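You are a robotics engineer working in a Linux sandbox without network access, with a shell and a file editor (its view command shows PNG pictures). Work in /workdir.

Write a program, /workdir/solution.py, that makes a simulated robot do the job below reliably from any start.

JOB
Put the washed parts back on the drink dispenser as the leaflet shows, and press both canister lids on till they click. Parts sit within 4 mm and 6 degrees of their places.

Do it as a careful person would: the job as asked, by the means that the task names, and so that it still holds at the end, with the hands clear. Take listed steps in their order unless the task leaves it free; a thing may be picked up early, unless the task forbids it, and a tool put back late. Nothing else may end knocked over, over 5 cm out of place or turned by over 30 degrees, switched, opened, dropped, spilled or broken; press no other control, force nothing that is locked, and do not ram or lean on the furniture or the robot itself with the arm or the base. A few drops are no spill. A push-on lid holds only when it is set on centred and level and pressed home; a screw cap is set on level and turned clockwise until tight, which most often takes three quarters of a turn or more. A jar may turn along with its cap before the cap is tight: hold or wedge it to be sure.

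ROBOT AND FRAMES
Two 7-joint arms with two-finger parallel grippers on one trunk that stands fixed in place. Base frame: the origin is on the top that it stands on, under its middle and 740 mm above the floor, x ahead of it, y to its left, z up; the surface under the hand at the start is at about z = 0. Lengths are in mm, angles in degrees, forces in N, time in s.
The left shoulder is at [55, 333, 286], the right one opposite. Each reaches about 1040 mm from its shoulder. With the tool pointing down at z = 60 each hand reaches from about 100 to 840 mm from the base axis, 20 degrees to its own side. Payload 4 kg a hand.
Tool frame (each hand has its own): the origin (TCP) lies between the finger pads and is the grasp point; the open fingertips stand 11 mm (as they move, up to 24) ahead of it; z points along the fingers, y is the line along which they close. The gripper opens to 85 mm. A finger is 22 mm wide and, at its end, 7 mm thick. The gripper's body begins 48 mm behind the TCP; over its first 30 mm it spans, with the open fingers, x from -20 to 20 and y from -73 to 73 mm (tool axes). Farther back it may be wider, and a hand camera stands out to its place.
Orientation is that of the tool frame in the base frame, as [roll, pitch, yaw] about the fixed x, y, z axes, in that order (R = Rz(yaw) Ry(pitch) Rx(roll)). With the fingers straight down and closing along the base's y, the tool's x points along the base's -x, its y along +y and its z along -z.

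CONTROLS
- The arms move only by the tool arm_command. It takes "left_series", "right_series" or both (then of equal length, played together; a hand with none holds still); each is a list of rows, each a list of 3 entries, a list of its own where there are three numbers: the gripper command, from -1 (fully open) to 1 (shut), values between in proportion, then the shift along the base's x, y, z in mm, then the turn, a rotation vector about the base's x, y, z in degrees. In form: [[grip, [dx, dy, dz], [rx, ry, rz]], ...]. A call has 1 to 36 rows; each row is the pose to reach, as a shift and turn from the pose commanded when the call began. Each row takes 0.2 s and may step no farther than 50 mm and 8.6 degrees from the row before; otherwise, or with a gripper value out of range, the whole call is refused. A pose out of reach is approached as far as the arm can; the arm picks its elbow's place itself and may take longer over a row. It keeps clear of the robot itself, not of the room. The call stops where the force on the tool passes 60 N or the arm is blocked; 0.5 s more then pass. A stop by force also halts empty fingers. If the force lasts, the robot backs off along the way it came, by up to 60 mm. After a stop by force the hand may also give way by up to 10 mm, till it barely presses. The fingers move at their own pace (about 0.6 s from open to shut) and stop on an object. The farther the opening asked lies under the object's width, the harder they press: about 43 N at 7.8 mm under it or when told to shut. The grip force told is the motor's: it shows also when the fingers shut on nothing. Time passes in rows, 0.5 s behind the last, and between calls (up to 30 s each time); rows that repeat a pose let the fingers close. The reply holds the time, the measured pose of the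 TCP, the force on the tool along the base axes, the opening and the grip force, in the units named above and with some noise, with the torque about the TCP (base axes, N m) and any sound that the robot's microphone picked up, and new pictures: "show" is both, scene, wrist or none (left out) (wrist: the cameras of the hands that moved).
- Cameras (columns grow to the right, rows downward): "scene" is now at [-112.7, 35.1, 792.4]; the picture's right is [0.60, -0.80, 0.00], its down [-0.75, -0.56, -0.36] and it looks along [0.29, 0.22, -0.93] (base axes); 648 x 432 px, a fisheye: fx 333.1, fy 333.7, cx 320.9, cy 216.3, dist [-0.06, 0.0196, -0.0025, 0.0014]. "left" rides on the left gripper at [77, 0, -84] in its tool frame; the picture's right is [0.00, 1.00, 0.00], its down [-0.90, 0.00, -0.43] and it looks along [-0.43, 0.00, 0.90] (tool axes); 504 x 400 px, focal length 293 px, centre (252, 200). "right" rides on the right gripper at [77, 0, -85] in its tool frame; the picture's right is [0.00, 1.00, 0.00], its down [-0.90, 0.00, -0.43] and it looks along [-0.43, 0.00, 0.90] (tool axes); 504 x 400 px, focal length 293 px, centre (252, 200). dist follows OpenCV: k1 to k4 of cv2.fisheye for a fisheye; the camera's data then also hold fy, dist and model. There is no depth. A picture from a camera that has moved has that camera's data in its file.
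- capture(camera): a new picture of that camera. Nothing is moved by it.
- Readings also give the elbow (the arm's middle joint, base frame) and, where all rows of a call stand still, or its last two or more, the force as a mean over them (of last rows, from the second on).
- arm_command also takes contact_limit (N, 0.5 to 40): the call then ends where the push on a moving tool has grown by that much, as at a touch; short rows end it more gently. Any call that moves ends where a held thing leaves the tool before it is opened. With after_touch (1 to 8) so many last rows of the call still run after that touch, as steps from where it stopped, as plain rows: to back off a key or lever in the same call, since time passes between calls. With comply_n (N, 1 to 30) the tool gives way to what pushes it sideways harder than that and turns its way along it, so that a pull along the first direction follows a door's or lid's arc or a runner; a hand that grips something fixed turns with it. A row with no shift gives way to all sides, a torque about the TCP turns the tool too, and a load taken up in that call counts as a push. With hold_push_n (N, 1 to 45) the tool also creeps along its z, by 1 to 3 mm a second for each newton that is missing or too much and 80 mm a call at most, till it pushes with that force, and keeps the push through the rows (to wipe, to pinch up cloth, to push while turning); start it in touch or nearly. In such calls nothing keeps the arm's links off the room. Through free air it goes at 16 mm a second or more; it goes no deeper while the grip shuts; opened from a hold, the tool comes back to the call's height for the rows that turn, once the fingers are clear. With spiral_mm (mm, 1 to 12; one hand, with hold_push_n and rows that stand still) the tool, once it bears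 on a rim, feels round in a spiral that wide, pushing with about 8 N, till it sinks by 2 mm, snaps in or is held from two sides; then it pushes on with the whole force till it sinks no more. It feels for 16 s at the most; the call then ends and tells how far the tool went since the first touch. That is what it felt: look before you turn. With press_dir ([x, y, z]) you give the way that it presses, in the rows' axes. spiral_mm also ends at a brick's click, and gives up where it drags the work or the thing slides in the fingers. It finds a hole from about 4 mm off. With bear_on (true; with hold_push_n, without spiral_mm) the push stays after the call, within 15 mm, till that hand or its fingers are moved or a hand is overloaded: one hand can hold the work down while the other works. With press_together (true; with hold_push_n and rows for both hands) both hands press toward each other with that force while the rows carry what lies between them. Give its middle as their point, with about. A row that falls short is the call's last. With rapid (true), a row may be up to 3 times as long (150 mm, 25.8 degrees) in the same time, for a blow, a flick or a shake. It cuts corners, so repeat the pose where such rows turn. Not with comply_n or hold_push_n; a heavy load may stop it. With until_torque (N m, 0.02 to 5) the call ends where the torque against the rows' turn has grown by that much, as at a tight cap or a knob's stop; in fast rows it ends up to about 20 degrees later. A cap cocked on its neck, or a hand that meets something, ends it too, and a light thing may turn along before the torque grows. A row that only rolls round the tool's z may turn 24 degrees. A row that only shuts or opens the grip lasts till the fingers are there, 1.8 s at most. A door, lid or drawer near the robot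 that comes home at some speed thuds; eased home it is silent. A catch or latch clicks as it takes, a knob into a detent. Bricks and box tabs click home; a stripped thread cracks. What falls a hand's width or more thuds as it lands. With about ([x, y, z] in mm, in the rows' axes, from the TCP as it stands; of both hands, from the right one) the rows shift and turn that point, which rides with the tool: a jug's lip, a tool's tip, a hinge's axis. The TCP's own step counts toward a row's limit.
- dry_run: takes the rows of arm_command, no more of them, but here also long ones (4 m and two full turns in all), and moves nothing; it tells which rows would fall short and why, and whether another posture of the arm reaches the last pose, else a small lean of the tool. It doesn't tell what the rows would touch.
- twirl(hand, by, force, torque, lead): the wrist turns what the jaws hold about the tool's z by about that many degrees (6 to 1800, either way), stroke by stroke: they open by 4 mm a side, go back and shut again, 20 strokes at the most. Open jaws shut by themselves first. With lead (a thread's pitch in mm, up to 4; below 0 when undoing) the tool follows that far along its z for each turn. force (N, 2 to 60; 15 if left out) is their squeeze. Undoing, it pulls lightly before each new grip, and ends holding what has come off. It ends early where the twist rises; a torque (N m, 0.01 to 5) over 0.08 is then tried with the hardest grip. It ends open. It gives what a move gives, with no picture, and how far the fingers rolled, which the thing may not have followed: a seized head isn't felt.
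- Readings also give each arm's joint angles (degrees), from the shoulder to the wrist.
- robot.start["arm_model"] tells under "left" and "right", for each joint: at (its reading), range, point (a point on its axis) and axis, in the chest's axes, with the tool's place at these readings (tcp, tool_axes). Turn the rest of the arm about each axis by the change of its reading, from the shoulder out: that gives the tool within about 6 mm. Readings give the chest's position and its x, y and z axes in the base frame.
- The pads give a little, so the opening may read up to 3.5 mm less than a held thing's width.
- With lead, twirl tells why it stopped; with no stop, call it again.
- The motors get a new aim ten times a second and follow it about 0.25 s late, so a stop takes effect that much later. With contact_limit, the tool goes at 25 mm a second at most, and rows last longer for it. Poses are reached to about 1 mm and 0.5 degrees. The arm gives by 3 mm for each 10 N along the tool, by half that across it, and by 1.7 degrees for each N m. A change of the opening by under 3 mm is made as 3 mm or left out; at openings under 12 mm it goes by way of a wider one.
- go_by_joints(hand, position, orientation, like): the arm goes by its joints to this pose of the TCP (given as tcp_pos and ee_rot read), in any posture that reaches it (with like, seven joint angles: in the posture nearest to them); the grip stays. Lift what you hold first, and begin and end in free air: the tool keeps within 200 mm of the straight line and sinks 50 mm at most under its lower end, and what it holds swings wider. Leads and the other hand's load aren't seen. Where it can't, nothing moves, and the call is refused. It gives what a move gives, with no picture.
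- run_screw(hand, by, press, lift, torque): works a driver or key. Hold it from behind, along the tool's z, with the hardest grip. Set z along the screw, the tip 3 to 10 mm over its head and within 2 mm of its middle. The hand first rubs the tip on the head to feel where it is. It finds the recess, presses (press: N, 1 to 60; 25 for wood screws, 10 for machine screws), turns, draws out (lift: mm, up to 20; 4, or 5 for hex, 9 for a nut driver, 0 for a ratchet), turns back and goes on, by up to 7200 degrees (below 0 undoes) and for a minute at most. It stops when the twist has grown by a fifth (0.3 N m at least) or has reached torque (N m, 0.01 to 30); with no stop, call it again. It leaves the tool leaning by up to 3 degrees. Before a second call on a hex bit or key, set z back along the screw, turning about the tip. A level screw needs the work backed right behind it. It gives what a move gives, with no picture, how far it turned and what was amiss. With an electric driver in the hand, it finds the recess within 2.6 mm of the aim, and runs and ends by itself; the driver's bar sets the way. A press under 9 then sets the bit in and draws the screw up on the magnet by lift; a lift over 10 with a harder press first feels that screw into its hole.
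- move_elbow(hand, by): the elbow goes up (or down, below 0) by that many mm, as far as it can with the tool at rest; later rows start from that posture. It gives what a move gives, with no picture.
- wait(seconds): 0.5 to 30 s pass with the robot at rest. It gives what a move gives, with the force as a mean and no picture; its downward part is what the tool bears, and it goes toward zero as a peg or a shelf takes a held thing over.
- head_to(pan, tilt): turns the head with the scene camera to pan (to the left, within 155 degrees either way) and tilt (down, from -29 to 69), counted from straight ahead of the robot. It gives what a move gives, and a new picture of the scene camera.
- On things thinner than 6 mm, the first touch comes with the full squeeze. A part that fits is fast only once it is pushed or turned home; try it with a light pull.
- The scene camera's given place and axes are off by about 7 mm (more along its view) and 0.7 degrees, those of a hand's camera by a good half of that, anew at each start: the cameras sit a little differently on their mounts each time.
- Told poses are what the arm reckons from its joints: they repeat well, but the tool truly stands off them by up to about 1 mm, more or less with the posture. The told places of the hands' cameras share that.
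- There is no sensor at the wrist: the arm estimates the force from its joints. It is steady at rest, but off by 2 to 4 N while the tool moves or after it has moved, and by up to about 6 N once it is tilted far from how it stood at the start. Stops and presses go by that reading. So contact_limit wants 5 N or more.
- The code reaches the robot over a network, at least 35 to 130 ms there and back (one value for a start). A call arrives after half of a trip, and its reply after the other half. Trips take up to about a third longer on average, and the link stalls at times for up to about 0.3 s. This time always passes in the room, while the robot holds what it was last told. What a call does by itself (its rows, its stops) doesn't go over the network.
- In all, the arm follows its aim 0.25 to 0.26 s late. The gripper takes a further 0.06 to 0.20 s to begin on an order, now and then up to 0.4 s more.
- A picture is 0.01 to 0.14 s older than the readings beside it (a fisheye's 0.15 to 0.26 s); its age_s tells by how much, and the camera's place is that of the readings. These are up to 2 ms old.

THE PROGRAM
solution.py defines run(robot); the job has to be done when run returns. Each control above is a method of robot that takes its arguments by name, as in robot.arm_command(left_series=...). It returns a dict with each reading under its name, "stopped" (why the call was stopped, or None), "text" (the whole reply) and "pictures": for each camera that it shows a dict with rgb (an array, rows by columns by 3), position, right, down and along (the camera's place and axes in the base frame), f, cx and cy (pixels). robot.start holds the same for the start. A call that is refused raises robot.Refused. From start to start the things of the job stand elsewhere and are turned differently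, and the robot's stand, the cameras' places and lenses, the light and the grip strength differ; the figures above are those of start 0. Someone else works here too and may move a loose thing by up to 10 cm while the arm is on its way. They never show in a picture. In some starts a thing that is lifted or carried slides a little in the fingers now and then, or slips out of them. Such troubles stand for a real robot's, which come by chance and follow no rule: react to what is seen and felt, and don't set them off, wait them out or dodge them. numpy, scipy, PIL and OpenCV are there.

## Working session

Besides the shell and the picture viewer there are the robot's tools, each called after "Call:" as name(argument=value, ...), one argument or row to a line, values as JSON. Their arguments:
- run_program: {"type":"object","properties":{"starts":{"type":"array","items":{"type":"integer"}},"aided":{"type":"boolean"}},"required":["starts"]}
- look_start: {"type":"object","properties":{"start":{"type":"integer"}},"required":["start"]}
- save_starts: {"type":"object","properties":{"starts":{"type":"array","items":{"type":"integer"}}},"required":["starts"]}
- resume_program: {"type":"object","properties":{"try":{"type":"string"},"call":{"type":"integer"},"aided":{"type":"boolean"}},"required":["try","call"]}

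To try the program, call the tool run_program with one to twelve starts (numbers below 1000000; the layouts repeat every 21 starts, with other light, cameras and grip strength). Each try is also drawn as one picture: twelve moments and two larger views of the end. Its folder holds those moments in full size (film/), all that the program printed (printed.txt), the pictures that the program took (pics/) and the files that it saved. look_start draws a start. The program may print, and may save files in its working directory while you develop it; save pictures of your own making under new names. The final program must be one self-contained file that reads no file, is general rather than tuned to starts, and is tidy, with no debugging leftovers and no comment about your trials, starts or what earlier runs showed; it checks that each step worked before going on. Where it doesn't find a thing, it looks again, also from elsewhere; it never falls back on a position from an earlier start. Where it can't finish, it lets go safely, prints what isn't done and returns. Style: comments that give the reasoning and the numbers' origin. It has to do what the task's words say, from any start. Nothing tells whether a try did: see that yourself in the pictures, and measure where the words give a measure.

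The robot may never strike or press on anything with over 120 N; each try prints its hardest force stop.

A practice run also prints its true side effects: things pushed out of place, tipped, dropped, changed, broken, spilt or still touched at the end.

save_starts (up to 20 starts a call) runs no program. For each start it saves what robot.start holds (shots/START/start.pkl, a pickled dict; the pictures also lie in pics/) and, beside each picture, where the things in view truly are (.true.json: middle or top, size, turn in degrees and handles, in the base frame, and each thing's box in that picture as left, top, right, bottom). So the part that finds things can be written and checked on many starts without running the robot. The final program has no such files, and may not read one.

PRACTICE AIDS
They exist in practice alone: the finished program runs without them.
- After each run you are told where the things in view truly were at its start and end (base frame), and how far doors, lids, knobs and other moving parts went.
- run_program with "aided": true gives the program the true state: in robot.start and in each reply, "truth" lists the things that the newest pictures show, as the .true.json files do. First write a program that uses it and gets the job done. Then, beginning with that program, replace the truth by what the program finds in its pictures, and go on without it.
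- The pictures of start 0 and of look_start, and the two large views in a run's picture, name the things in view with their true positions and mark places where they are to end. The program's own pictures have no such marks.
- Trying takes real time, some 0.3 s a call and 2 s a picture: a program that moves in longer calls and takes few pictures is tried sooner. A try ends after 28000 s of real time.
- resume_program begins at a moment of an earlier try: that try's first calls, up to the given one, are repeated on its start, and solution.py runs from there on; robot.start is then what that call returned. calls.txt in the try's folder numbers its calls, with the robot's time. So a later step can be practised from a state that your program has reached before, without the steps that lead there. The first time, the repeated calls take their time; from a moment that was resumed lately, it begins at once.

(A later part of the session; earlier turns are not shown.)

```bash
cd /workdir; ls; ls keep; cmp solution.py keep/final_v3.py && echo same; wc -l solution.py src/*; cat build.sh
```

```text
__pycache__
build.sh
cal.pkl
dev.py
dims.json
edit.py
explib.py
keep
kin.py
layouts.pkl
lg.sh
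meas.py
mont.py
pics
pk.py
runs
shots
sm.sh
solution.py
src
start0
v
vis.py
final_v1.py
final_v2.py
final_v3.py
same
  1795 solution.py
   199 src/a_geom.py
   195 src/b_parts.py
    77 src/c_arm.py
   251 src/d_vision.py
   265 src/e_plan.py
   146 src/f_body.py
   294 src/g_find.py
   375 src/h_job.py
    80 src/z_dev.py
  3677 total
#!/bin/sh
cd /workdir
if [ "$1" = final ]; then cat src/[a-y]_*.py > solution.py; else cat src/[a-z]_*.py > solution.py; fi
python3 -m py_compile solution.py
```

```bash
cd /workdir; cat src/b_parts.py
```

```text
# ---------------------------------------------------------------------------------- the gripper and the parts

OPEN = 85.0
HALF_TURN, ANY_TURN = (0, 180), range(0, 360, 15)  # the turns that leave a part looking the same
DOWN = np.diag([-1.0, 1, -1])  # the tool with its fingers straight down, closing along y


def fingertip(width):
    """How far the fingertips stand ahead of the TCP: they ride on 57.5 mm links, 11 ahead when open."""
    return np.sqrt(57.5 ** 2 - (width / 2 - 5.7) ** 2) - 33


def hand_balls(width):
    """Balls (x, y, z, radius) that fill the hand, in the tool frame, at an opening."""
    tip, half = fingertip(width), width / 2
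    crank = np.radians(46 * (1 - width / OPEN))  # the linkage's outer crank swings 46 degrees in all
    knuckle = np.array([30.6 + 32 * np.cos(crank - 0.19), -83.5 + 32 * np.sin(crank - 0.19)])
    elbow = np.array([half + 22, tip - 51])
    finger = [(x, half + 3.5, tip - 3.5, 3.5) for x in (-8, 0, 8)]
    finger += [(x, half + r, tip - back, r) for back, r, xs in
               ((12, 6.5, (-5, 5)), (22, 9, (-3, 3)), (34, 12.5, (0,)), (47, 11, (-9, 9))) for x in xs]
    finger += [(x, *(elbow + share * (knuckle - elbow)), 11) for share in (0, 0.6, 1) for x in (-9, 9)]
    finger += [(0, 24, -70, 23)]
    half_body = [(x, 11, z, 8) for x in (-44, 72, 95) for z in (-90, -112)]  # cable block, camera
    half_body += [(59, 31, -152, 22)]  # sensor housing
    axis = [(0, 0, z, 42) for z in (-105, -140, -175, -210, -245, -280)] + [(55, 0, -152, 22), (50, 0, -110, 14)]
    one_side = np.array(finger + half_body, float)
    return np.concatenate([one_side, one_side * [1, -1, 1, 1], axis])


def reaching(width):
    """Openings on the way to a grasp: shut on the part, and with 8 mm to spare on each side."""
    return [width, float(np.clip(width + 16, 22, OPEN))]


def parting(width):
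    """Openings at a seat: shut on the part, and just free of it (the jaws take no opening under 12)."""
    return [width, max(width + 6, 14)]


Grasp = namedtuple("Grasp", "tool width cost")
TILTS = (0, -12, 12, -24, 24, -36, 36, -48, 48)
FINE_TILTS = (*TILTS, -4, 4, -8, 8)  # between the tower and an arm's column, only a few degrees of lean are free
RIGHTING = (48, 60, 72, 84, 96)  # tilts that take a part from above when it lies on its side


def grasps(spots, yaws, low, width, cost=0, tilts=TILTS):
    """Grasps in a part's frame, with the fingertips no lower than `low`.

    The hand may lean about its closing line; the pads (22 wide) then move over so that their lower
    corner still covers the spot. Upright grasps near the middle cost least.
    """
    found = []
    for (x, y), yaw, tilt in itertools.product(spots, yaws, tilts):
        R = rot(2, yaw) @ DOWN @ rot(1, tilt)
        tip = np.array([x + 11 * R[0, 2], y + 11 * R[1, 2], low + 11 * abs(R[2, 0])])
        along = abs(rot(2, yaw)[:2, 0] @ (x, y))
        found.append(Grasp(pose(R, tip - R[:, 2] * fingertip(width)), width, cost + abs(tilt) / 2 + along / 3))
    return found


def in_frame(T, takes):
    """Grasps that were laid out in another frame, which has pose T in the part's."""
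    return [grasp._replace(tool=T @ grasp.tool) for grasp in takes]


class Kind:
    """What is known of a sort of thing: its solid, its colour, how it may be turned, and how it is taken."""

    def __init__(self, name, shape, colour=None, least=0.4, turns=(0,), takes=(), stages=(), sides=(), mistakes=()):
        self.name, self.shape, self.colour, self.least, self.stages = name, shape, colour, least, stages
        self.mistakes = mistakes  # moves that leave most of its edges where they were
        self.turns, self.round = at(yaw=np.array(turns)), turns is ANY_TURN
        # Yaws to try in a search: close enough that no edge is more than 3 mm from one of them.
        step = np.degrees(6 / norm(shape.half[:2]))
        self.yaws = [0] if self.round else np.arange(0, 360 / len(turns), max(step, 3))
        # The ways in which it may come to rest after a fall: upright, or on one of some sides.
        self.rests = [pose(R, (0, 0, -(shape.points @ R[2]).min())) for R in (np.eye(3), *sides)]
        self.takes = [grasp for grasp in takes if shape.gap(grasp.tool, hand_balls(reaching(grasp.width)[1])) > 1]

    def nearest_rest(self, T):
        return max(self.rests, key=lambda rest: ((T @ self.turns)[:, 2, :3] @ rest[2, :3]).max())

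    def nearest_turn(self, goal, T):
        """Of the poses in which the part looks as it does at `goal`, the one nearest to pose T."""
        if self.round:
            return goal @ at(yaw=yaw_of(inv(goal) @ T))
        return min(goal @ self.turns, key=lambda turned: norm(difference(T, turned)[3:]))


def mirrored(*prisms):
    """The prisms, and their mirror images in x."""
    return [Prism(z0, z1, (side * outline[0], *outline[1:]), [(side * x, *rest) for x, *rest in holes], rounding)
            for z0, z1, outline, holes, rounding in itertools.starmap(Prism, prisms) for side in (-1, 1)]


# Colours, as the range of lightness, redness and blueness (logarithms, against the counter's).
PALE = np.array([(-0.8, -0.14, -0.17), (0.7, 0.16, 0.22)])
DARK = np.array([(-2.0, -0.15, -0.15), (-0.45, 0.13, 0.25)])
BLUE = np.array([(-1.5, -1.2, 0.1), (0.3, -0.22, 0.8)])
BROWN = np.array([(-2.8, 0.12, -0.4), (-0.5, 0.7, 0)])
YELLOW = np.array([(-1.5, 0.1, -1.8), (0.2, 0.55, -0.42)])

# Sizes were measured on the parts' visible edges. Each frame has its origin under the middle of the
# part, and the axes that the part has on the dispenser: x to the right, y to the back. `stages` are the
# heights over its seat at which a part is about to enter something narrow, and is measured again.
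DISPENSER = Kind("dispenser", Shape(
    (0, 12, (0, -1, 216, 216), (), 2.5), (12, 18, (0, -105, 174, 4), (), 0.8), (12, 165, (0, 55, 216, 104), (), 4),
    *mirrored((165, 173, (45, 55.5, 67, 93), [(45, 55.5, 61, 87)], 0.6), (12, 125, (98, -30.5, 20, 67), (), 1.5),
              (125, 139, (98, -32.5, 2.3))), step=6))
PAN = Kind("drip pan", Shape(
    (0, 2.5, (0, 0, 172.6, 102), (), 2.5), (2.5, 24, (0, 0, 172.6, 102), [(0, 0, 167.6, 97)], 1.3),
    *mirrored((5, 15.3, (81, 0, 5.6, 97))), step=5), DARK, 0.42, HALF_TURN,
    grasps([(x, -49.7) for x in (0, -20, 20, -40, 40, -58, 58)], HALF_TURN, 8, 2.5)
    + grasps([(82, 0)], (90, -90), 6, 8, 30), (120, 12))
GRID = Kind("cup grid", Shape(
    (0, 4.8, (0, 0, 162, 91.6), [(11.15 * k, 0, 5.6, 80) for k in np.arange(-6.5, 7)]),
    (4.8, 21, (0, 0, 12, 36), (), 2.5), step=7), PALE, 0.45, HALF_TURN,
    grasps([(0, y) for y in (0, -2, 2, -3.5, 3.5, -5, 5, -7, 7, -10, 10)], (90,), 8, 12, 0, FINE_TILTS), (14,),
    mistakes=[at(11.15), at(-11.15)])
BRIDGE = Kind("bowl bridge", Shape(
    (0, 8, (0, 0, 216, 56), [(x, 0, r) for x, r in ((-45, 19.4), (45, 19.4), (-98, 3.5), (98, 3.5))], 0.8),
    (8, 26, (0, 0, 12, 36), (), 2)), PALE, 0.34, HALF_TURN,
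    grasps([(0, y) for y in (0, -7, 7)], (90,), 11, 12), (20,))
FUNNEL = Kind("mixing funnel", Shape(
    (0, 20.3, (0, 0, 17), [(0, 0, 12.9)], 1), (20.3, 27, (0, 0, 27), [(0, 0, 12.9)], 3),
    (27, 46, (0, 0, 27), [(0, 0, 24)]), step=3), PALE, 0.3, ANY_TURN,
    grasps([(0, 0)], (0,), 29, 54) + grasps([(0, 0)], (0,), 36, 54, 3) + grasps([(0, 0)], (0,), 24, 54, 0, RIGHTING),
    (25,), [rot(0, 90), rot(0, 66)])
HOOD = Kind("steam hood", Shape(
    (0, 7.6, (0, 0, 23), [(0, 0, 13)]), (7.6, 18, (0, 0, 27), [(0, 0, 13)]), (19.6, 20, (0, 0, 25.2), [(0, 0, 13)]),
    step=3), BLUE, 0.4, ANY_TURN,
    grasps([(0, 0)], (0,), 9, 54), (13,))
ROTOR = Kind("powder rotor", Shape(
    (0, 4.5, (0, 0, 21)), (4.5, 72.3, (0, 0, 6), (), 0.6), (18.2, 39.7, (0, 0, 40, 3), (), 0.9),
    (18.2, 39.7, (0, 0, 3, 40), (), 0.9), step=3), PALE, 0.27, range(0, 360, 90),
    grasps([(0, 0)], (0,), 52, 12) + grasps([(0, 0)], (-15, 15), 52, 12, 4)
    # On its side it is taken by the stem, or from end to end, so that the hand can lean either way.
    + grasps([(4, 4), (5.5, 5.5), (7, 7)], (45,), 46, 12, 0, RIGHTING)
    + in_frame(pose(rot(2, -45) @ rot(0, -90), (0, 0, 36.2)), grasps([(0, 0)], HALF_TURN, 0, 72.5, 30)),
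    (90, 17), [rot(0, 100.5) @ rot(2, 45)])
CANISTER = Shape(
    (0, 5, (0, 0, 58, 84), (), 0.6), (5, 90, (0, 0, 58, 84), [(0, 0, 52, 78)], 0.6),
    (15, 30, (0, -69, 20, 54), (), 2), (5, 17, (0, 0, 2)))
END_WALLS = np.array([(0, -40.5), (0, 40.5)])
CANISTER_TAKES = grasps([(0, y) for y in (-3, -20, 15)], (90, -90), 66, 58) + grasps(END_WALLS, HALF_TURN, 68, 3, 25)
# After a fall: on its back it is taken by its sides, and on a side by an end wall or by the spout.
CANISTER_TAKES += grasps([(0, -10)], (-90,), 45, 58, 0, RIGHTING)
for side, low, roll in ((-1, 73, 90), (-1, 78, -90), (1, 73, 90), (1, 78, -90)):
    CANISTER_TAKES += grasps(END_WALLS + (7 * side, 0), (90 + 90 * side,), low, 3, 30, RIGHTING)
    CANISTER_TAKES += [Grasp(pose(rot(1, -90 * side) @ rot(2, roll), (17 * side, -61, 22.5)), 15, 60)]
COCOA, MALT = (Kind(name, CANISTER, colour, 0.35, (0,), CANISTER_TAKES, (13,),
                    [rot(1, 90), rot(1, -90), rot(0, -90)], [at(yaw=180)])
               for name, colour in (("cocoa canister", BROWN), ("malt canister", YELLOW)))
LID = Kind("canister lid", Shape(
    (0, 7, (0, 0, 50, 76)), (7, 18.8, (0, 0, 58, 84), (), 3), step=3), DARK, 0.48, HALF_TURN,
    grasps([(0, y) for y in (0, -15, 15)], (90,), 9, 58), (12,))
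# An A3 sheet that leans back on an easel; the solid's own z is the sheet's normal.
LEAFLET = Kind("leaflet", Shape((-3, 0, (0, 0, 420, 297)), step=10))
EASEL = pose(rot(0, 63), (0, -28.5, 132.5))

# The leaflet's steps: each part with its seat in the dispenser's frame.
STEPS = [(PAN, at(0, -50, 12)), (GRID, at(0, -50, 27.5)), (BRIDGE, at(0, -32.5, 125)),
         (FUNNEL, at(-45, -32.5, 113)), (FUNNEL, at(45, -32.5, 113)),
         (HOOD, at(-45, -32.5, 151)), (HOOD, at(45, -32.5, 151)),
         (COCOA, at(-45, 55.5, 165)), (MALT, at(45, 55.5, 165)),
         (ROTOR, at(-45, 55.5, 170)), (ROTOR, at(45, 55.5, 170)),
         (LID, at(-45, 55.5, 248)), (LID, at(45, 55.5, 248))]
RESTS_ON = {GRID: [PAN], FUNNEL: [BRIDGE], HOOD: [FUNNEL], ROTOR: [COCOA, MALT], LID: [COCOA, MALT]}


class Thing:
    """One object: its kind and its pose (in the base frame, or in the tool frame while a hand holds it)."""

    def __init__(self, kind, T, seat=None):
        self.kind, self.shape, self.T = kind, kind.shape, T
        self.seat = seat  # its pose in the dispenser's frame, once it has been put there

    @property
    def loose(self):
        """Whether it stands upright on the counter."""
        return self.T[2, 3] < 1 and self.T[2, 2] > 0.9999

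    def overlaps(self, other, margin=2):
        return any(a.shape.distance(apply(inv(a.T) @ b.T, b.shape.hull)).min() < margin
                   for a, b in ((self, other), (other, self)))


def pads(width, tool):
    """The two finger pads as a thing."""
    tip = fingertip(width)
    boxes = [(tip - 37.5, tip - 2, (0, side * (width + 7) / 2, 22, 7)) for side in (-1, 1)]
    return Thing(Kind("pads", Shape(*boxes, step=2)), tool)
```

```bash
cd /workdir; cat src/e_plan.py src/f_body.py
```

```text
# ---------------------------------------------------------------------------------- planning

# The room round the dispenser, in its frame: the wall on its left, the window behind it, and the
# counter on its right, which belongs to other work and is not examined, so the hands stay above it.
WALL_X, WINDOW_Y, OTHER_WORK_X, OTHER_WORK_Z = -640, 495, 720, 270
SWIVELS = np.array([0, -25, 25, -50, 50, -80, 80])
LEVERS = np.array([12, 12, 8, 9, 5, 5, 2.5])  # mm that a degree of each joint moves the hand, at most
FAR = 40.0  # gaps wider than this need not be known exactly

# Gaps to keep: to things, to the robot itself, and above the counter. Slow straight moves may pass
# closely (the robot's own guard stops at 7 by these balls); joint moves stray, and pass over parts
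# that may have been moved unseen (up to 90 tall).
CLOSE, WIDE, GATE = np.array([2, 7, 3]), np.array([15, 17, 100]), np.array([20, 21, 108])
TIGHT = np.array([-1, 5, 3])  # where nothing else is left: the models are that unsure, and a touch stops the hand

Way = namedtuple("Way", "cost tools joints")  # a straight-line path, from a working pose out to free air
Plan = namedtuple("Plan", "cost hand thing grasp reach take put")  # reach: the empty hand's way to the part


def begun_at(way, tool):
    """The tool poses of a way, moved so that it begins at a slightly different pose."""
    places = np.array(way.tools)[:, :3, 3]
    return pose(tool[:3, :3], places - places[0] + tool[:3, 3])


class Hand:
    """One arm: its kinematics, its latest readings, the opening asked of it, and what it holds."""

    def __init__(self, start, side):
        self.side, self.arm, self.mount = side, Arm(start, side), Mount()
        self.opening, self.load, self.grasp, self.grasped, self.other = OPEN, None, None, 0, None
        self.knocked = False  # whether its load has struck something since it was last measured
        self.read(start)
        self.sight = inv(self.tool) @ told_pose(start["pictures"][side])  # the camera in the tool frame

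    def read(self, reply):
        self.q = np.array(reply[f"{self.side}_joint angles"])
        R = Rotation.from_euler("xyz", reply[f"{self.side}_ee_rot"], degrees=True).as_matrix()
        self.tool = pose(R, reply[f"{self.side}_tcp_pos"])
        self.width = float(np.clip(reply[f"{self.side}_gripper_width"], 0, OPEN))
        self.force = np.array(reply[f"{self.side}_wrist_force"])

    def balls(self, q=None, widths=None):
        """Centres and radii of the links and the hand, for one posture or many."""
        tool, links = self.arm.forward(self.q if q is None else q)
        hand = np.unique(np.concatenate([hand_balls(w) for w in widths or [self.width]]), axis=0)
        return np.concatenate([links, apply(tool, hand[:, :3])], -2), np.r_[Arm.LINK_RADII, hand[:, 3]]

    def body(self):
        return np.r_[self.arm.column, np.c_[self.balls()]]


def sweep(a, b, step):
    """Postures on the straight joint move from a to b, so that the hand moves by `step` mm at most."""
    return np.linspace(a, b, int(np.abs(b - a) @ LEVERS / step) + 2)


def ball_gaps(centres, radii, balls):
    """For each posture, the least gap between its balls and a fixed set."""
    gaps = np.full(centres.shape[:2], FAR)
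    for group in np.array_split(balls, len(balls) // 12 + 1):
        low, high = group[:, :3].min(0), group[:, :3].max(0)
        near = (np.abs(centres - (low + high) / 2) < (high - low) / 2 + group[:, 3].max() + 100).all(-1)
        apart = norm(centres[near][:, None] - group[:, :3], axis=-1) - group[:, 3]
        gaps[near] = np.minimum(gaps[near], apart.min(1) - np.broadcast_to(radii, near.shape)[near])
    return gaps.min(1)


class Room:
    """The things known so far, and the search for postures and paths that keep clear of them."""

    def __init__(self):
        self.things, self.dispenser, self.close = [], None, CLOSE
        self.snags = []  # hands and tool poses that could not be reached, though the models saw no reason
        self.floor = 175  # till the counter has been looked over, paths also clear the 265 mm leaflet

    def distance(self, points, radii, without=None):
        """Gap from each ball to the nearest wall or thing."""
        radii = np.broadcast_to(radii, points.shape[:-1])
        gaps = np.full(radii.shape, FAR)
        if self.dispenser:
            x, y, z = np.moveaxis(apply(inv(self.dispenser.T), points), -1, 0)
            walls = np.minimum(x - WALL_X, WINDOW_Y - y)
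            other_work = corner_distance(np.maximum(OTHER_WORK_X - x, -100 - y), z - OTHER_WORK_Z)
            gaps = np.minimum(gaps, np.minimum(walls, other_work) - radii)
        low = points[..., 2] - radii < 280 + FAR  # nothing on the counter is taller
        points, radii, least = points[low], radii[low], gaps[low]
        for thing in self.things:
            if thing is not without:
                local = apply(inv(thing.T), points)
                near = (np.abs(local - thing.shape.middle) - thing.shape.half).max(1) - radii < least
                if near.any():
                    least[near] = np.minimum(least[near], thing.shape.distance(local[near]) - radii[near])
        gaps[low] = least
        return gaps

    def gaps(self, hand, q, widths, load=None, without=None, whole=False):
        """For each posture: the gaps to things, to the robot itself, and to the counter.

        Of the other arm only the fixed column counts unless `whole`, as it can be moved.
        """
        centres, radii = hand.balls(q, widths)
        upper_arm = centres[:, :10]
        if load is not None:
            carried = apply(hand.arm.forward(q)[0] @ load.T, load.shape.hull)
            centres, radii = np.concatenate([centres, carried], 1), np.r_[radii, np.zeros(carried.shape[1])]
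        things = self.distance(centres[:, 2:], radii[2:], without).min(1)  # the shoulder stays where it is
        other = hand.other.body() if whole else hand.other.arm.column
        robot = np.minimum(ball_gaps(centres, radii, np.r_[HEAD_POST, other]),
                           ball_gaps(centres[:, 17:], radii[17:], hand.arm.column))
        own = norm(centres[:, 17:, None] - upper_arm[:, None, [0, 1, 3, 5]], axis=-1).min(-1) - radii[17:] - 52
        return np.c_[things, np.minimum(robot, own.min(1)), (centres[..., 2] - radii)[:, 10:].min(1) - self.floor]

    def postures(self, hand, tools, widths, without=None):
        """For each tool pose and swivel: the joint angles, and a cost that is infinite where they won't do."""
        q = hand.arm.inverse(tools[..., None, :, :], SWIVELS)
        spare = hand.arm.spare(q)
        cost = np.full(spare.shape, np.inf)
        for k in range(len(SWIVELS)):  # wider swivels only where narrower ones left something to wish for
            todo = (spare[..., k] > 0.5) & (cost.min(-1) > 5 + abs(SWIVELS[k]) / 5)
            if todo.any():
                room = self.gaps(hand, q[..., k, :][todo], widths, None, without) - self.close
                squeeze = np.maximum(10 - room[:, :2], 0).sum(1) + np.maximum(12 - spare[..., k][todo], 0)
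                cost[..., k][todo] = np.where(room.min(1) >= 0, abs(SWIVELS[k]) / 5 + 1.5 * squeeze, np.inf)
        for snagged, T in self.snags:
            alike = (norm(tools[..., :3, 3] - T[:3, 3], axis=-1) < 15) & ((tools * T)[..., :3, :3].sum((-1, -2)) > 2.98)
            cost[alike & (snagged is hand)] += 40
        return q, cost

    def way_out(self, hand, q, widths, load=None, rise=0, without=None):
        """A path of small straight steps from a posture to free air, the first `rise` mm straight up."""
        ring = rot(2, np.arange(0, 360, 30))[..., 0]
        headings = np.r_[[[0, 0, 1]], ring * 0.25 + [0, 0, 0.97], ring * 0.7 + [0, 0, 0.7], ring]
        tools, joints = [hand.arm.forward(q)[0]], [q]
        room = self.gaps(hand, q[None], widths, load, without)[0]
        while (room < GATE).any():
            risen = tools[-1][2, 3] - tools[0][2, 3]
            steep = headings[:13] if risen < 30 else headings  # till the fingers are past what they were round
            steps = headings[:1] * min(12, rise - risen) if risen < rise - 0.1 else steep * 12
            nexts = shifted(tools[-1], steps)
            q = hand.arm.inverse(nexts, joints[0][2])
            ok = (hand.arm.spare(q) > min(1, hand.arm.spare(joints[0]) - 0.1)) & (np.abs(q - joints[-1]).max(1) < 15)
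            if len(tools) > 34 or not ok.any():
                return None
            nexts, q, steps = nexts[ok], q[ok], steps[ok]
            empty, laden = (self.gaps(hand, q, widths, carried, without) for carried in (None, load))
            upward = steps[:, 2] == norm(steps, axis=1)  # a part may slide up along what it sat in
            allowed = (empty >= np.minimum(self.close, room)).all(1) & (upward | (laden >= CLOSE + [4, 0, 0]).all(1))
            worth = np.minimum(laden - GATE, 0) @ [1, 1, 0] * 0.5 * (room[2] > GATE[2] - 30) + steps[:, 2] + upward
            if not allowed.any():
                return None
            best = np.argmax(np.where(allowed, worth, -np.inf))
            tools.append(nexts[best])
            joints.append(q[best])
            room = laden[best]
        return Way(len(tools) / 2, tools, joints)

    def best_way(self, hand, q, cost, widths, load, rise, without=None):
        """The cheapest of a grasp's postures from which there is a way out, or None."""
        for index in np.argsort(cost, axis=None)[:7]:
            index = np.unravel_index(index, cost.shape)
            way = np.isfinite(cost[index]) and self.way_out(hand, q[index], widths, load, rise, without)
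            if way:
                return way._replace(cost=way.cost + cost[index])
        return None

    def way_in(self, hand, way, thing, opening):
        """The empty hand's way to a grasp. A wall of a part that lies on its side is reached from its open end."""
        if thing.T[2, 2] > 0.9 or thing.shape.gap(inv(thing.T) @ way.tools, hand_balls(opening)) > 0:
            return way
        tools = shifted(way.tools[0], np.arange(0, 49, 12)[:, None] * thing.T[:3, 2])
        q = hand.arm.inverse(tools, way.joints[0][2])
        if hand.arm.spare(q).min() < 0.5 or (self.gaps(hand, q, [opening], None, thing) < self.close).any():
            return None
        rest = self.way_out(hand, q[-1], [opening])
        return rest and Way(rest.cost, [*tools[:-1], *rest.tools], [*q[:-1], *rest.joints])

    def waypoints(self, hand, heights, rolls, spacing=21):
        """Postures with the fingers down, all round the arm's column, for some angles of the last joint."""
        grid = itertools.product((270, 390, 520), range(-168, 169, spacing), heights, rolls)
        radius, bearing, z, roll = np.array(list(grid)).T
        tools = shifted(at(z=z, yaw=bearing) @ pose(DOWN, radius[:, None] * [1, 0, 0]), hand.arm.shoulder * [1, 1, 0])
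        q = hand.arm.inverse(tools, 0)
        q[:, 6] = roll
        return q[hand.arm.spare(q) > 0]

    def route(self, hand, goal, whole):
        """Postures that lead to a goal by straight joint moves, or None (a lazily checked road map)."""
        def gaps(q):
            return self.gaps(hand, q, [hand.width], hand.load, whole=whole)

        margins = np.minimum(WIDE, gaps(np.array([hand.q, goal])).min(0) - 1)

        def free(a, b):
            q = sweep(a, b, 30)
            return all((gaps(part) >= margins).all() for part in (q[2::5], q) if len(part))

        if free(hand.q, goal):
            return goal[None]
        nodes = self.waypoints(hand, (240, 340, 440), (hand.q[6], goal[6]))
        nodes = np.r_[[hand.q, goal], nodes[(gaps(nodes) >= GATE).all(1)]]
        lengths = norm((nodes[:, None] - nodes) * LEVERS, axis=-1) + 80
        lengths[0, 1] = lengths[1, 0] = 0  # zero stands for no road
        checked = set()
        for _ in range(400):
            before = dijkstra(lengths, indices=1, return_predecessors=True)[1]
            if before[0] < 0:
                break
            path = [0]
            while path[-1] != 1:
                path.append(before[path[-1]])
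            for a, b in zip(path, path[1:]):
                if (a, b) not in checked and not free(nodes[a], nodes[b]):
                    lengths[a, b] = lengths[b, a] = 0
                    break
                checked.add((a, b))
            else:
                return nodes[path[1:]]
        return None

    def free_places(self, kind, rest, toward):
        """Poses for a part on the open counter, well within an arm's reach; those nearest a point come first."""
        yaws = np.arange(0, 360 / len(kind.turns) if rest is kind.rests[0] else 360, 45)
        x, y, yaw = np.array(list(itertools.product(range(-500, 551, 50), range(-250, 251, 50), yaws))).T
        places = self.dispenser.T @ at(x, y, 0, yaw) @ rest
        feet = norm(places[:, None, :3, 3] - [(0, 0, 0), (60, 330, 0), (60, -330, 0)], axis=2).min(1)
        places = places[(self.distance(apply(places, kind.shape.hull), 0).min(1) > 20) & (feet > 190) & (feet < 640)]
        return places[np.argsort(norm(places[:, :3, 3] - toward, axis=1))][:200]

    def way_to(self, hand, goal, rise):
        """The best way for a hand to bring its load to a goal, or None."""
        q, cost = self.postures(hand, goal @ hand.load.kind.turns @ inv(hand.load.T), parting(hand.grasped))
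        cost += np.nan_to_num(np.abs(q[..., 6] - hand.q[6])) / 60
        return self.best_way(hand, q, cost, parting(hand.grasped), hand.load, rise)

    def transfer(self, hand, thing, goal, rise):
        """The best plan by which this hand takes a thing to a goal, or None."""
        kind = thing.kind
        holds = np.array([grasp.tool for grasp in kind.takes])
        ends = [T @ kind.turns @ holds[:, None] for T in (goal, thing.T)]
        q = np.zeros((2, len(holds), len(kind.turns), len(SWIVELS), 7))
        cost = np.full(q.shape[:-1], np.inf)
        from_above = (ends[1][..., 2, 2] < -0.55).any(1)
        for width in {grasp.width for grasp in kind.takes}:
            todo = from_above & [grasp.width == width for grasp in kind.takes]
            for end in (0, 1) if thing.loose else (1, 0):  # the harder end first
                if todo.any():
                    widths = (parting, reaching)[end](width)
                    q[end, todo], cost[end, todo] = self.postures(hand, ends[end][todo], widths, thing)
                    todo &= np.isfinite(cost[end]).any((1, 2))
        cost += np.nan_to_num(np.abs(q[..., 6] - hand.q[6])) / 60  # rather not roll the wrist far
        totals = cost.min((2, 3)).sum(0) + [grasp.cost for grasp in kind.takes]
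        lift = 0 if thing.loose else max(30, kind.stages[0])  # it may have to be taken out of its seat again
        for i in np.argsort(totals)[:10]:
            if np.isfinite(totals[i]):
                grasp = kind.takes[i]
                load = Thing(kind, inv(grasp.tool))
                put = self.best_way(hand, q[0, i], cost[0, i], parting(grasp.width), load, rise, thing)
                take = put and self.best_way(hand, q[1, i], cost[1, i], reaching(grasp.width), load, lift, thing)
                reach = take and self.way_in(hand, take, thing, reaching(grasp.width)[1])
                if reach:
                    return Plan(grasp.cost + put.cost + take.cost, hand, thing, grasp, reach, take, put)
        return None


# ---------------------------------------------------------------------------------- moving

class Body:
    """Moves the arms along planned paths, takes pictures, and keeps the hands' readings up to date."""

    def __init__(self, robot):
        self.robot, self.room, self.head = robot, Room(), Mount()
        self.hands = [Hand(robot.start, side) for side in ("left", "right")]
        self.hands[0].other, self.hands[1].other = self.hands[::-1]
        self.clicks, self.lost = 0, None  # lost: a part that has gone, with the pose that it last had

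    def order(self, control, **arguments):
        reply = getattr(self.robot, control)(**arguments)
        for hand in self.hands:
            hand.read(reply)
        self.clicks += bool(re.search(r"heard:.*(snap|click)", reply["text"]))
        for hand in self.hands:
            if hand.load and hand.width < 0.6 * hand.grasped:  # the jaws are shutting, on a thinner spot or on nothing
                hand.read(self.robot.wait(seconds=0.5))
                hand.grasped = hand.width
                if hand.width < 1.2:  # the thinnest wall is 2.5 thick
                    self.lost, hand.load = Thing(hand.load.kind, hand.tool @ hand.load.T), None
                    raise Trouble(f"the {self.lost.kind.name} slipped out")
        return reply

    def view(self, picture, hand=None):
        """A picture of a hand's camera or the head's; all but that hand itself is masked generously."""
        far = np.concatenate([HEAD_POST] + [other.body() for other in self.hands if other is not hand])
        far[:, 3] = 1.1 * far[:, 3] + 3
        if hand is None:
            return View(picture, told_pose(picture), self.head, far)
        own = hand.body()
        own[own[:, 3] > 40, 3] += 6
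        # The camera's told place and the TCP's disagree by a millimetre; the TCP is the one that is steered.
        return View(picture, hand.tool @ hand.sight, hand.mount, np.r_[far, own], [pads(hand.width, hand.tool)])

    def look(self, hand):
        return self.view(self.robot.capture(camera=hand.side)["pictures"][hand.side], hand)

    def rows(self, hand, tools, **options):
        """One call with a row for each tool pose. A stop resets the commanded pose, so rows start from the measured."""
        grip = float(1 - 2 * hand.opening / OPEN)
        series = [[grip, six[:3].tolist(), six[3:].tolist()] for six in (difference(hand.tool, T) for T in tools)]
        return self.order("arm_command", show="none", **{f"{hand.side}_series": series}, **options)

    def glide(self, hand, tools, step=14, **options):
        """Straight moves through tool poses, `step` mm or 5 degrees a row; gives the reason of a stop, or None."""
        poses = []
        for a, b in zip([hand.tool, *tools], tools):
            six = difference(a, b)
            count = int(max(norm(six[:3]) / step, norm(six[3:]) / 5)) + 1
            for part in nudge(six * np.arange(1, count + 1)[:, None] / count):
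                poses.append(pose(part[:3, :3] @ a[:3, :3], a[:3, 3] + part[:3, 3]))
        for first in range(0, len(poses), 36):
            stopped = self.rows(hand, poses[first:first + 36], **options)["stopped"]
            if stopped:
                return stopped
        arrived, rest = near(hand.tool, tools[-1], 4, 3), difference(hand.tool, tools[-1])[:3]
        if norm(rest) > 2:  # something bears the hand: ease off, so that it does not press on
            self.rows(hand, [shifted(hand.tool, -np.clip(rest, -25, 25))])
        return None if arrived else "fell short"

    def grip(self, hand, opening):
        if opening != hand.opening:
            hand.opening = opening
            self.rows(hand, [hand.tool] * 4)

    def back_out(self, hand, tools):
        """Leaves along a way from wherever on it the hand has stopped."""
        nearest = np.argmin(norm(tools[:, :3, 3] - hand.tool[:3, 3], axis=1))
        self.glide(hand, tools[min(nearest + 1, len(tools) - 1):])

    def rise(self, hand):
        """Brings the hand out into free air, if it is not there."""
        if (self.room.gaps(hand, hand.q[None], [hand.width], hand.load) < WIDE).any():
            way = self.room.way_out(hand, hand.q, [hand.width], hand.load)
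            self.glide(hand, way.tools[1:] if way else [shifted(hand.tool, (0, 0, 60))], contact_limit=15)

    def follow(self, hand, path):
        """Joint moves through postures, in pieces short enough for the robot to keep to their line."""
        for goal in path:
            count = int(np.abs(goal - hand.q)[:6].max() / 45) + 1
            for q in np.linspace(hand.q, goal, count + 1)[1:]:
                T = hand.arm.forward(q)[0]
                angles = Rotation.from_matrix(T[:3, :3]).as_euler("xyz", degrees=True)
                try:
                    stopped = self.order("go_by_joints", hand=hand.side, position=T[:3, 3].tolist(),
                                         orientation=angles.tolist(), like=q.tolist())["stopped"]
                except self.robot.Refused:  # close to the other arm, only rows are taken
                    stopped = self.glide(hand, hand.arm.forward(sweep(hand.q, q, 40)[1:])[0], step=45)
                if stopped:
                    raise Trouble(f"the {hand.side} arm was {stopped}")

    def parking(self, hand, inward):
        """Postures in free air, with the shoulder turned toward the other arm by `inward` degrees at most."""
        spots = self.room.waypoints(hand, (240, 340, 440), (hand.q[6], -90, 90), 7)
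        spots = spots[spots[:, 0] < inward]
        return spots[(self.room.gaps(hand, spots, [hand.width], hand.load) >= GATE).all(1)]

    def park(self, hand, spots, worth=0):
        """Goes to a near and worthy one of some postures, past the other arm as it stands; tells whether it did."""
        self.rise(hand)
        for spot in spots[np.argsort(np.abs(spots - hand.q) @ LEVERS - worth)][:8]:
            path = self.room.route(hand, spot, whole=True)
            if path is not None:
                self.follow(hand, path)
                return True
        return False

    def make_way(self, hand, postures):
        """Moves the other arm aside if it stands near any of this arm's postures; tells whether it is clear now."""
        other = hand.other
        centres, radii = hand.balls(postures, [OPEN])
        fine = np.c_[centres.reshape(-1, 3), np.tile(radii, len(postures))]
        coarse = fine[fine[:, 3] > 20] + [0, 0, 0, 20]  # the large balls, grown to cover the small ones
        if hand.load:
            coarse = np.r_[coarse, np.c_[hand.arm.forward(postures)[0][:, :3, 3], np.full(len(postures), 120)]]

        def gaps(q):
            """Its shoulder cannot leave, but it can turn its narrow side; so there half of the gap will do."""
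            centres, radii = other.balls(q)
            return np.minimum(ball_gaps(centres[:, 5:], radii[5:], coarse),
                              2 * ball_gaps(centres[:, :5], radii[:5], fine))

        if gaps(other.q[None])[0] > 25:
            return True
        spots = self.parking(other, 50)  # farther in stands the head's post
        room = gaps(spots)
        enough = min(room.max(initial=0) - 4, 25)
        return gaps(other.q[None])[0] > enough or self.park(other, spots[room > enough], 100 * room[room > enough])

    def travel(self, hand, goal, then=()):
        """Goes to a posture in free air, with the other arm clear of the way there and of the postures `then`."""
        self.rise(hand)
        for _ in range(3):
            path = self.room.route(hand, goal, whole=False)
            if path is not None:
                postures = [sweep(a, b, 90) for a, b in zip([hand.q, *path], path)] + [[q] for q in then[::3]]
                if self.make_way(hand, np.concatenate(postures)):
                    return self.follow(hand, path)
            # It may be this arm that hems the other one in, or it may be too low to turn its wrist.
            if not self.park(hand, self.parking(hand, 5)) and hand.tool[2, 3] < 400:
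                self.glide(hand, [shifted(hand.tool, (0, 0, 90))], contact_limit=15)
        raise Trouble(f"the {hand.side} arm finds no way")
```

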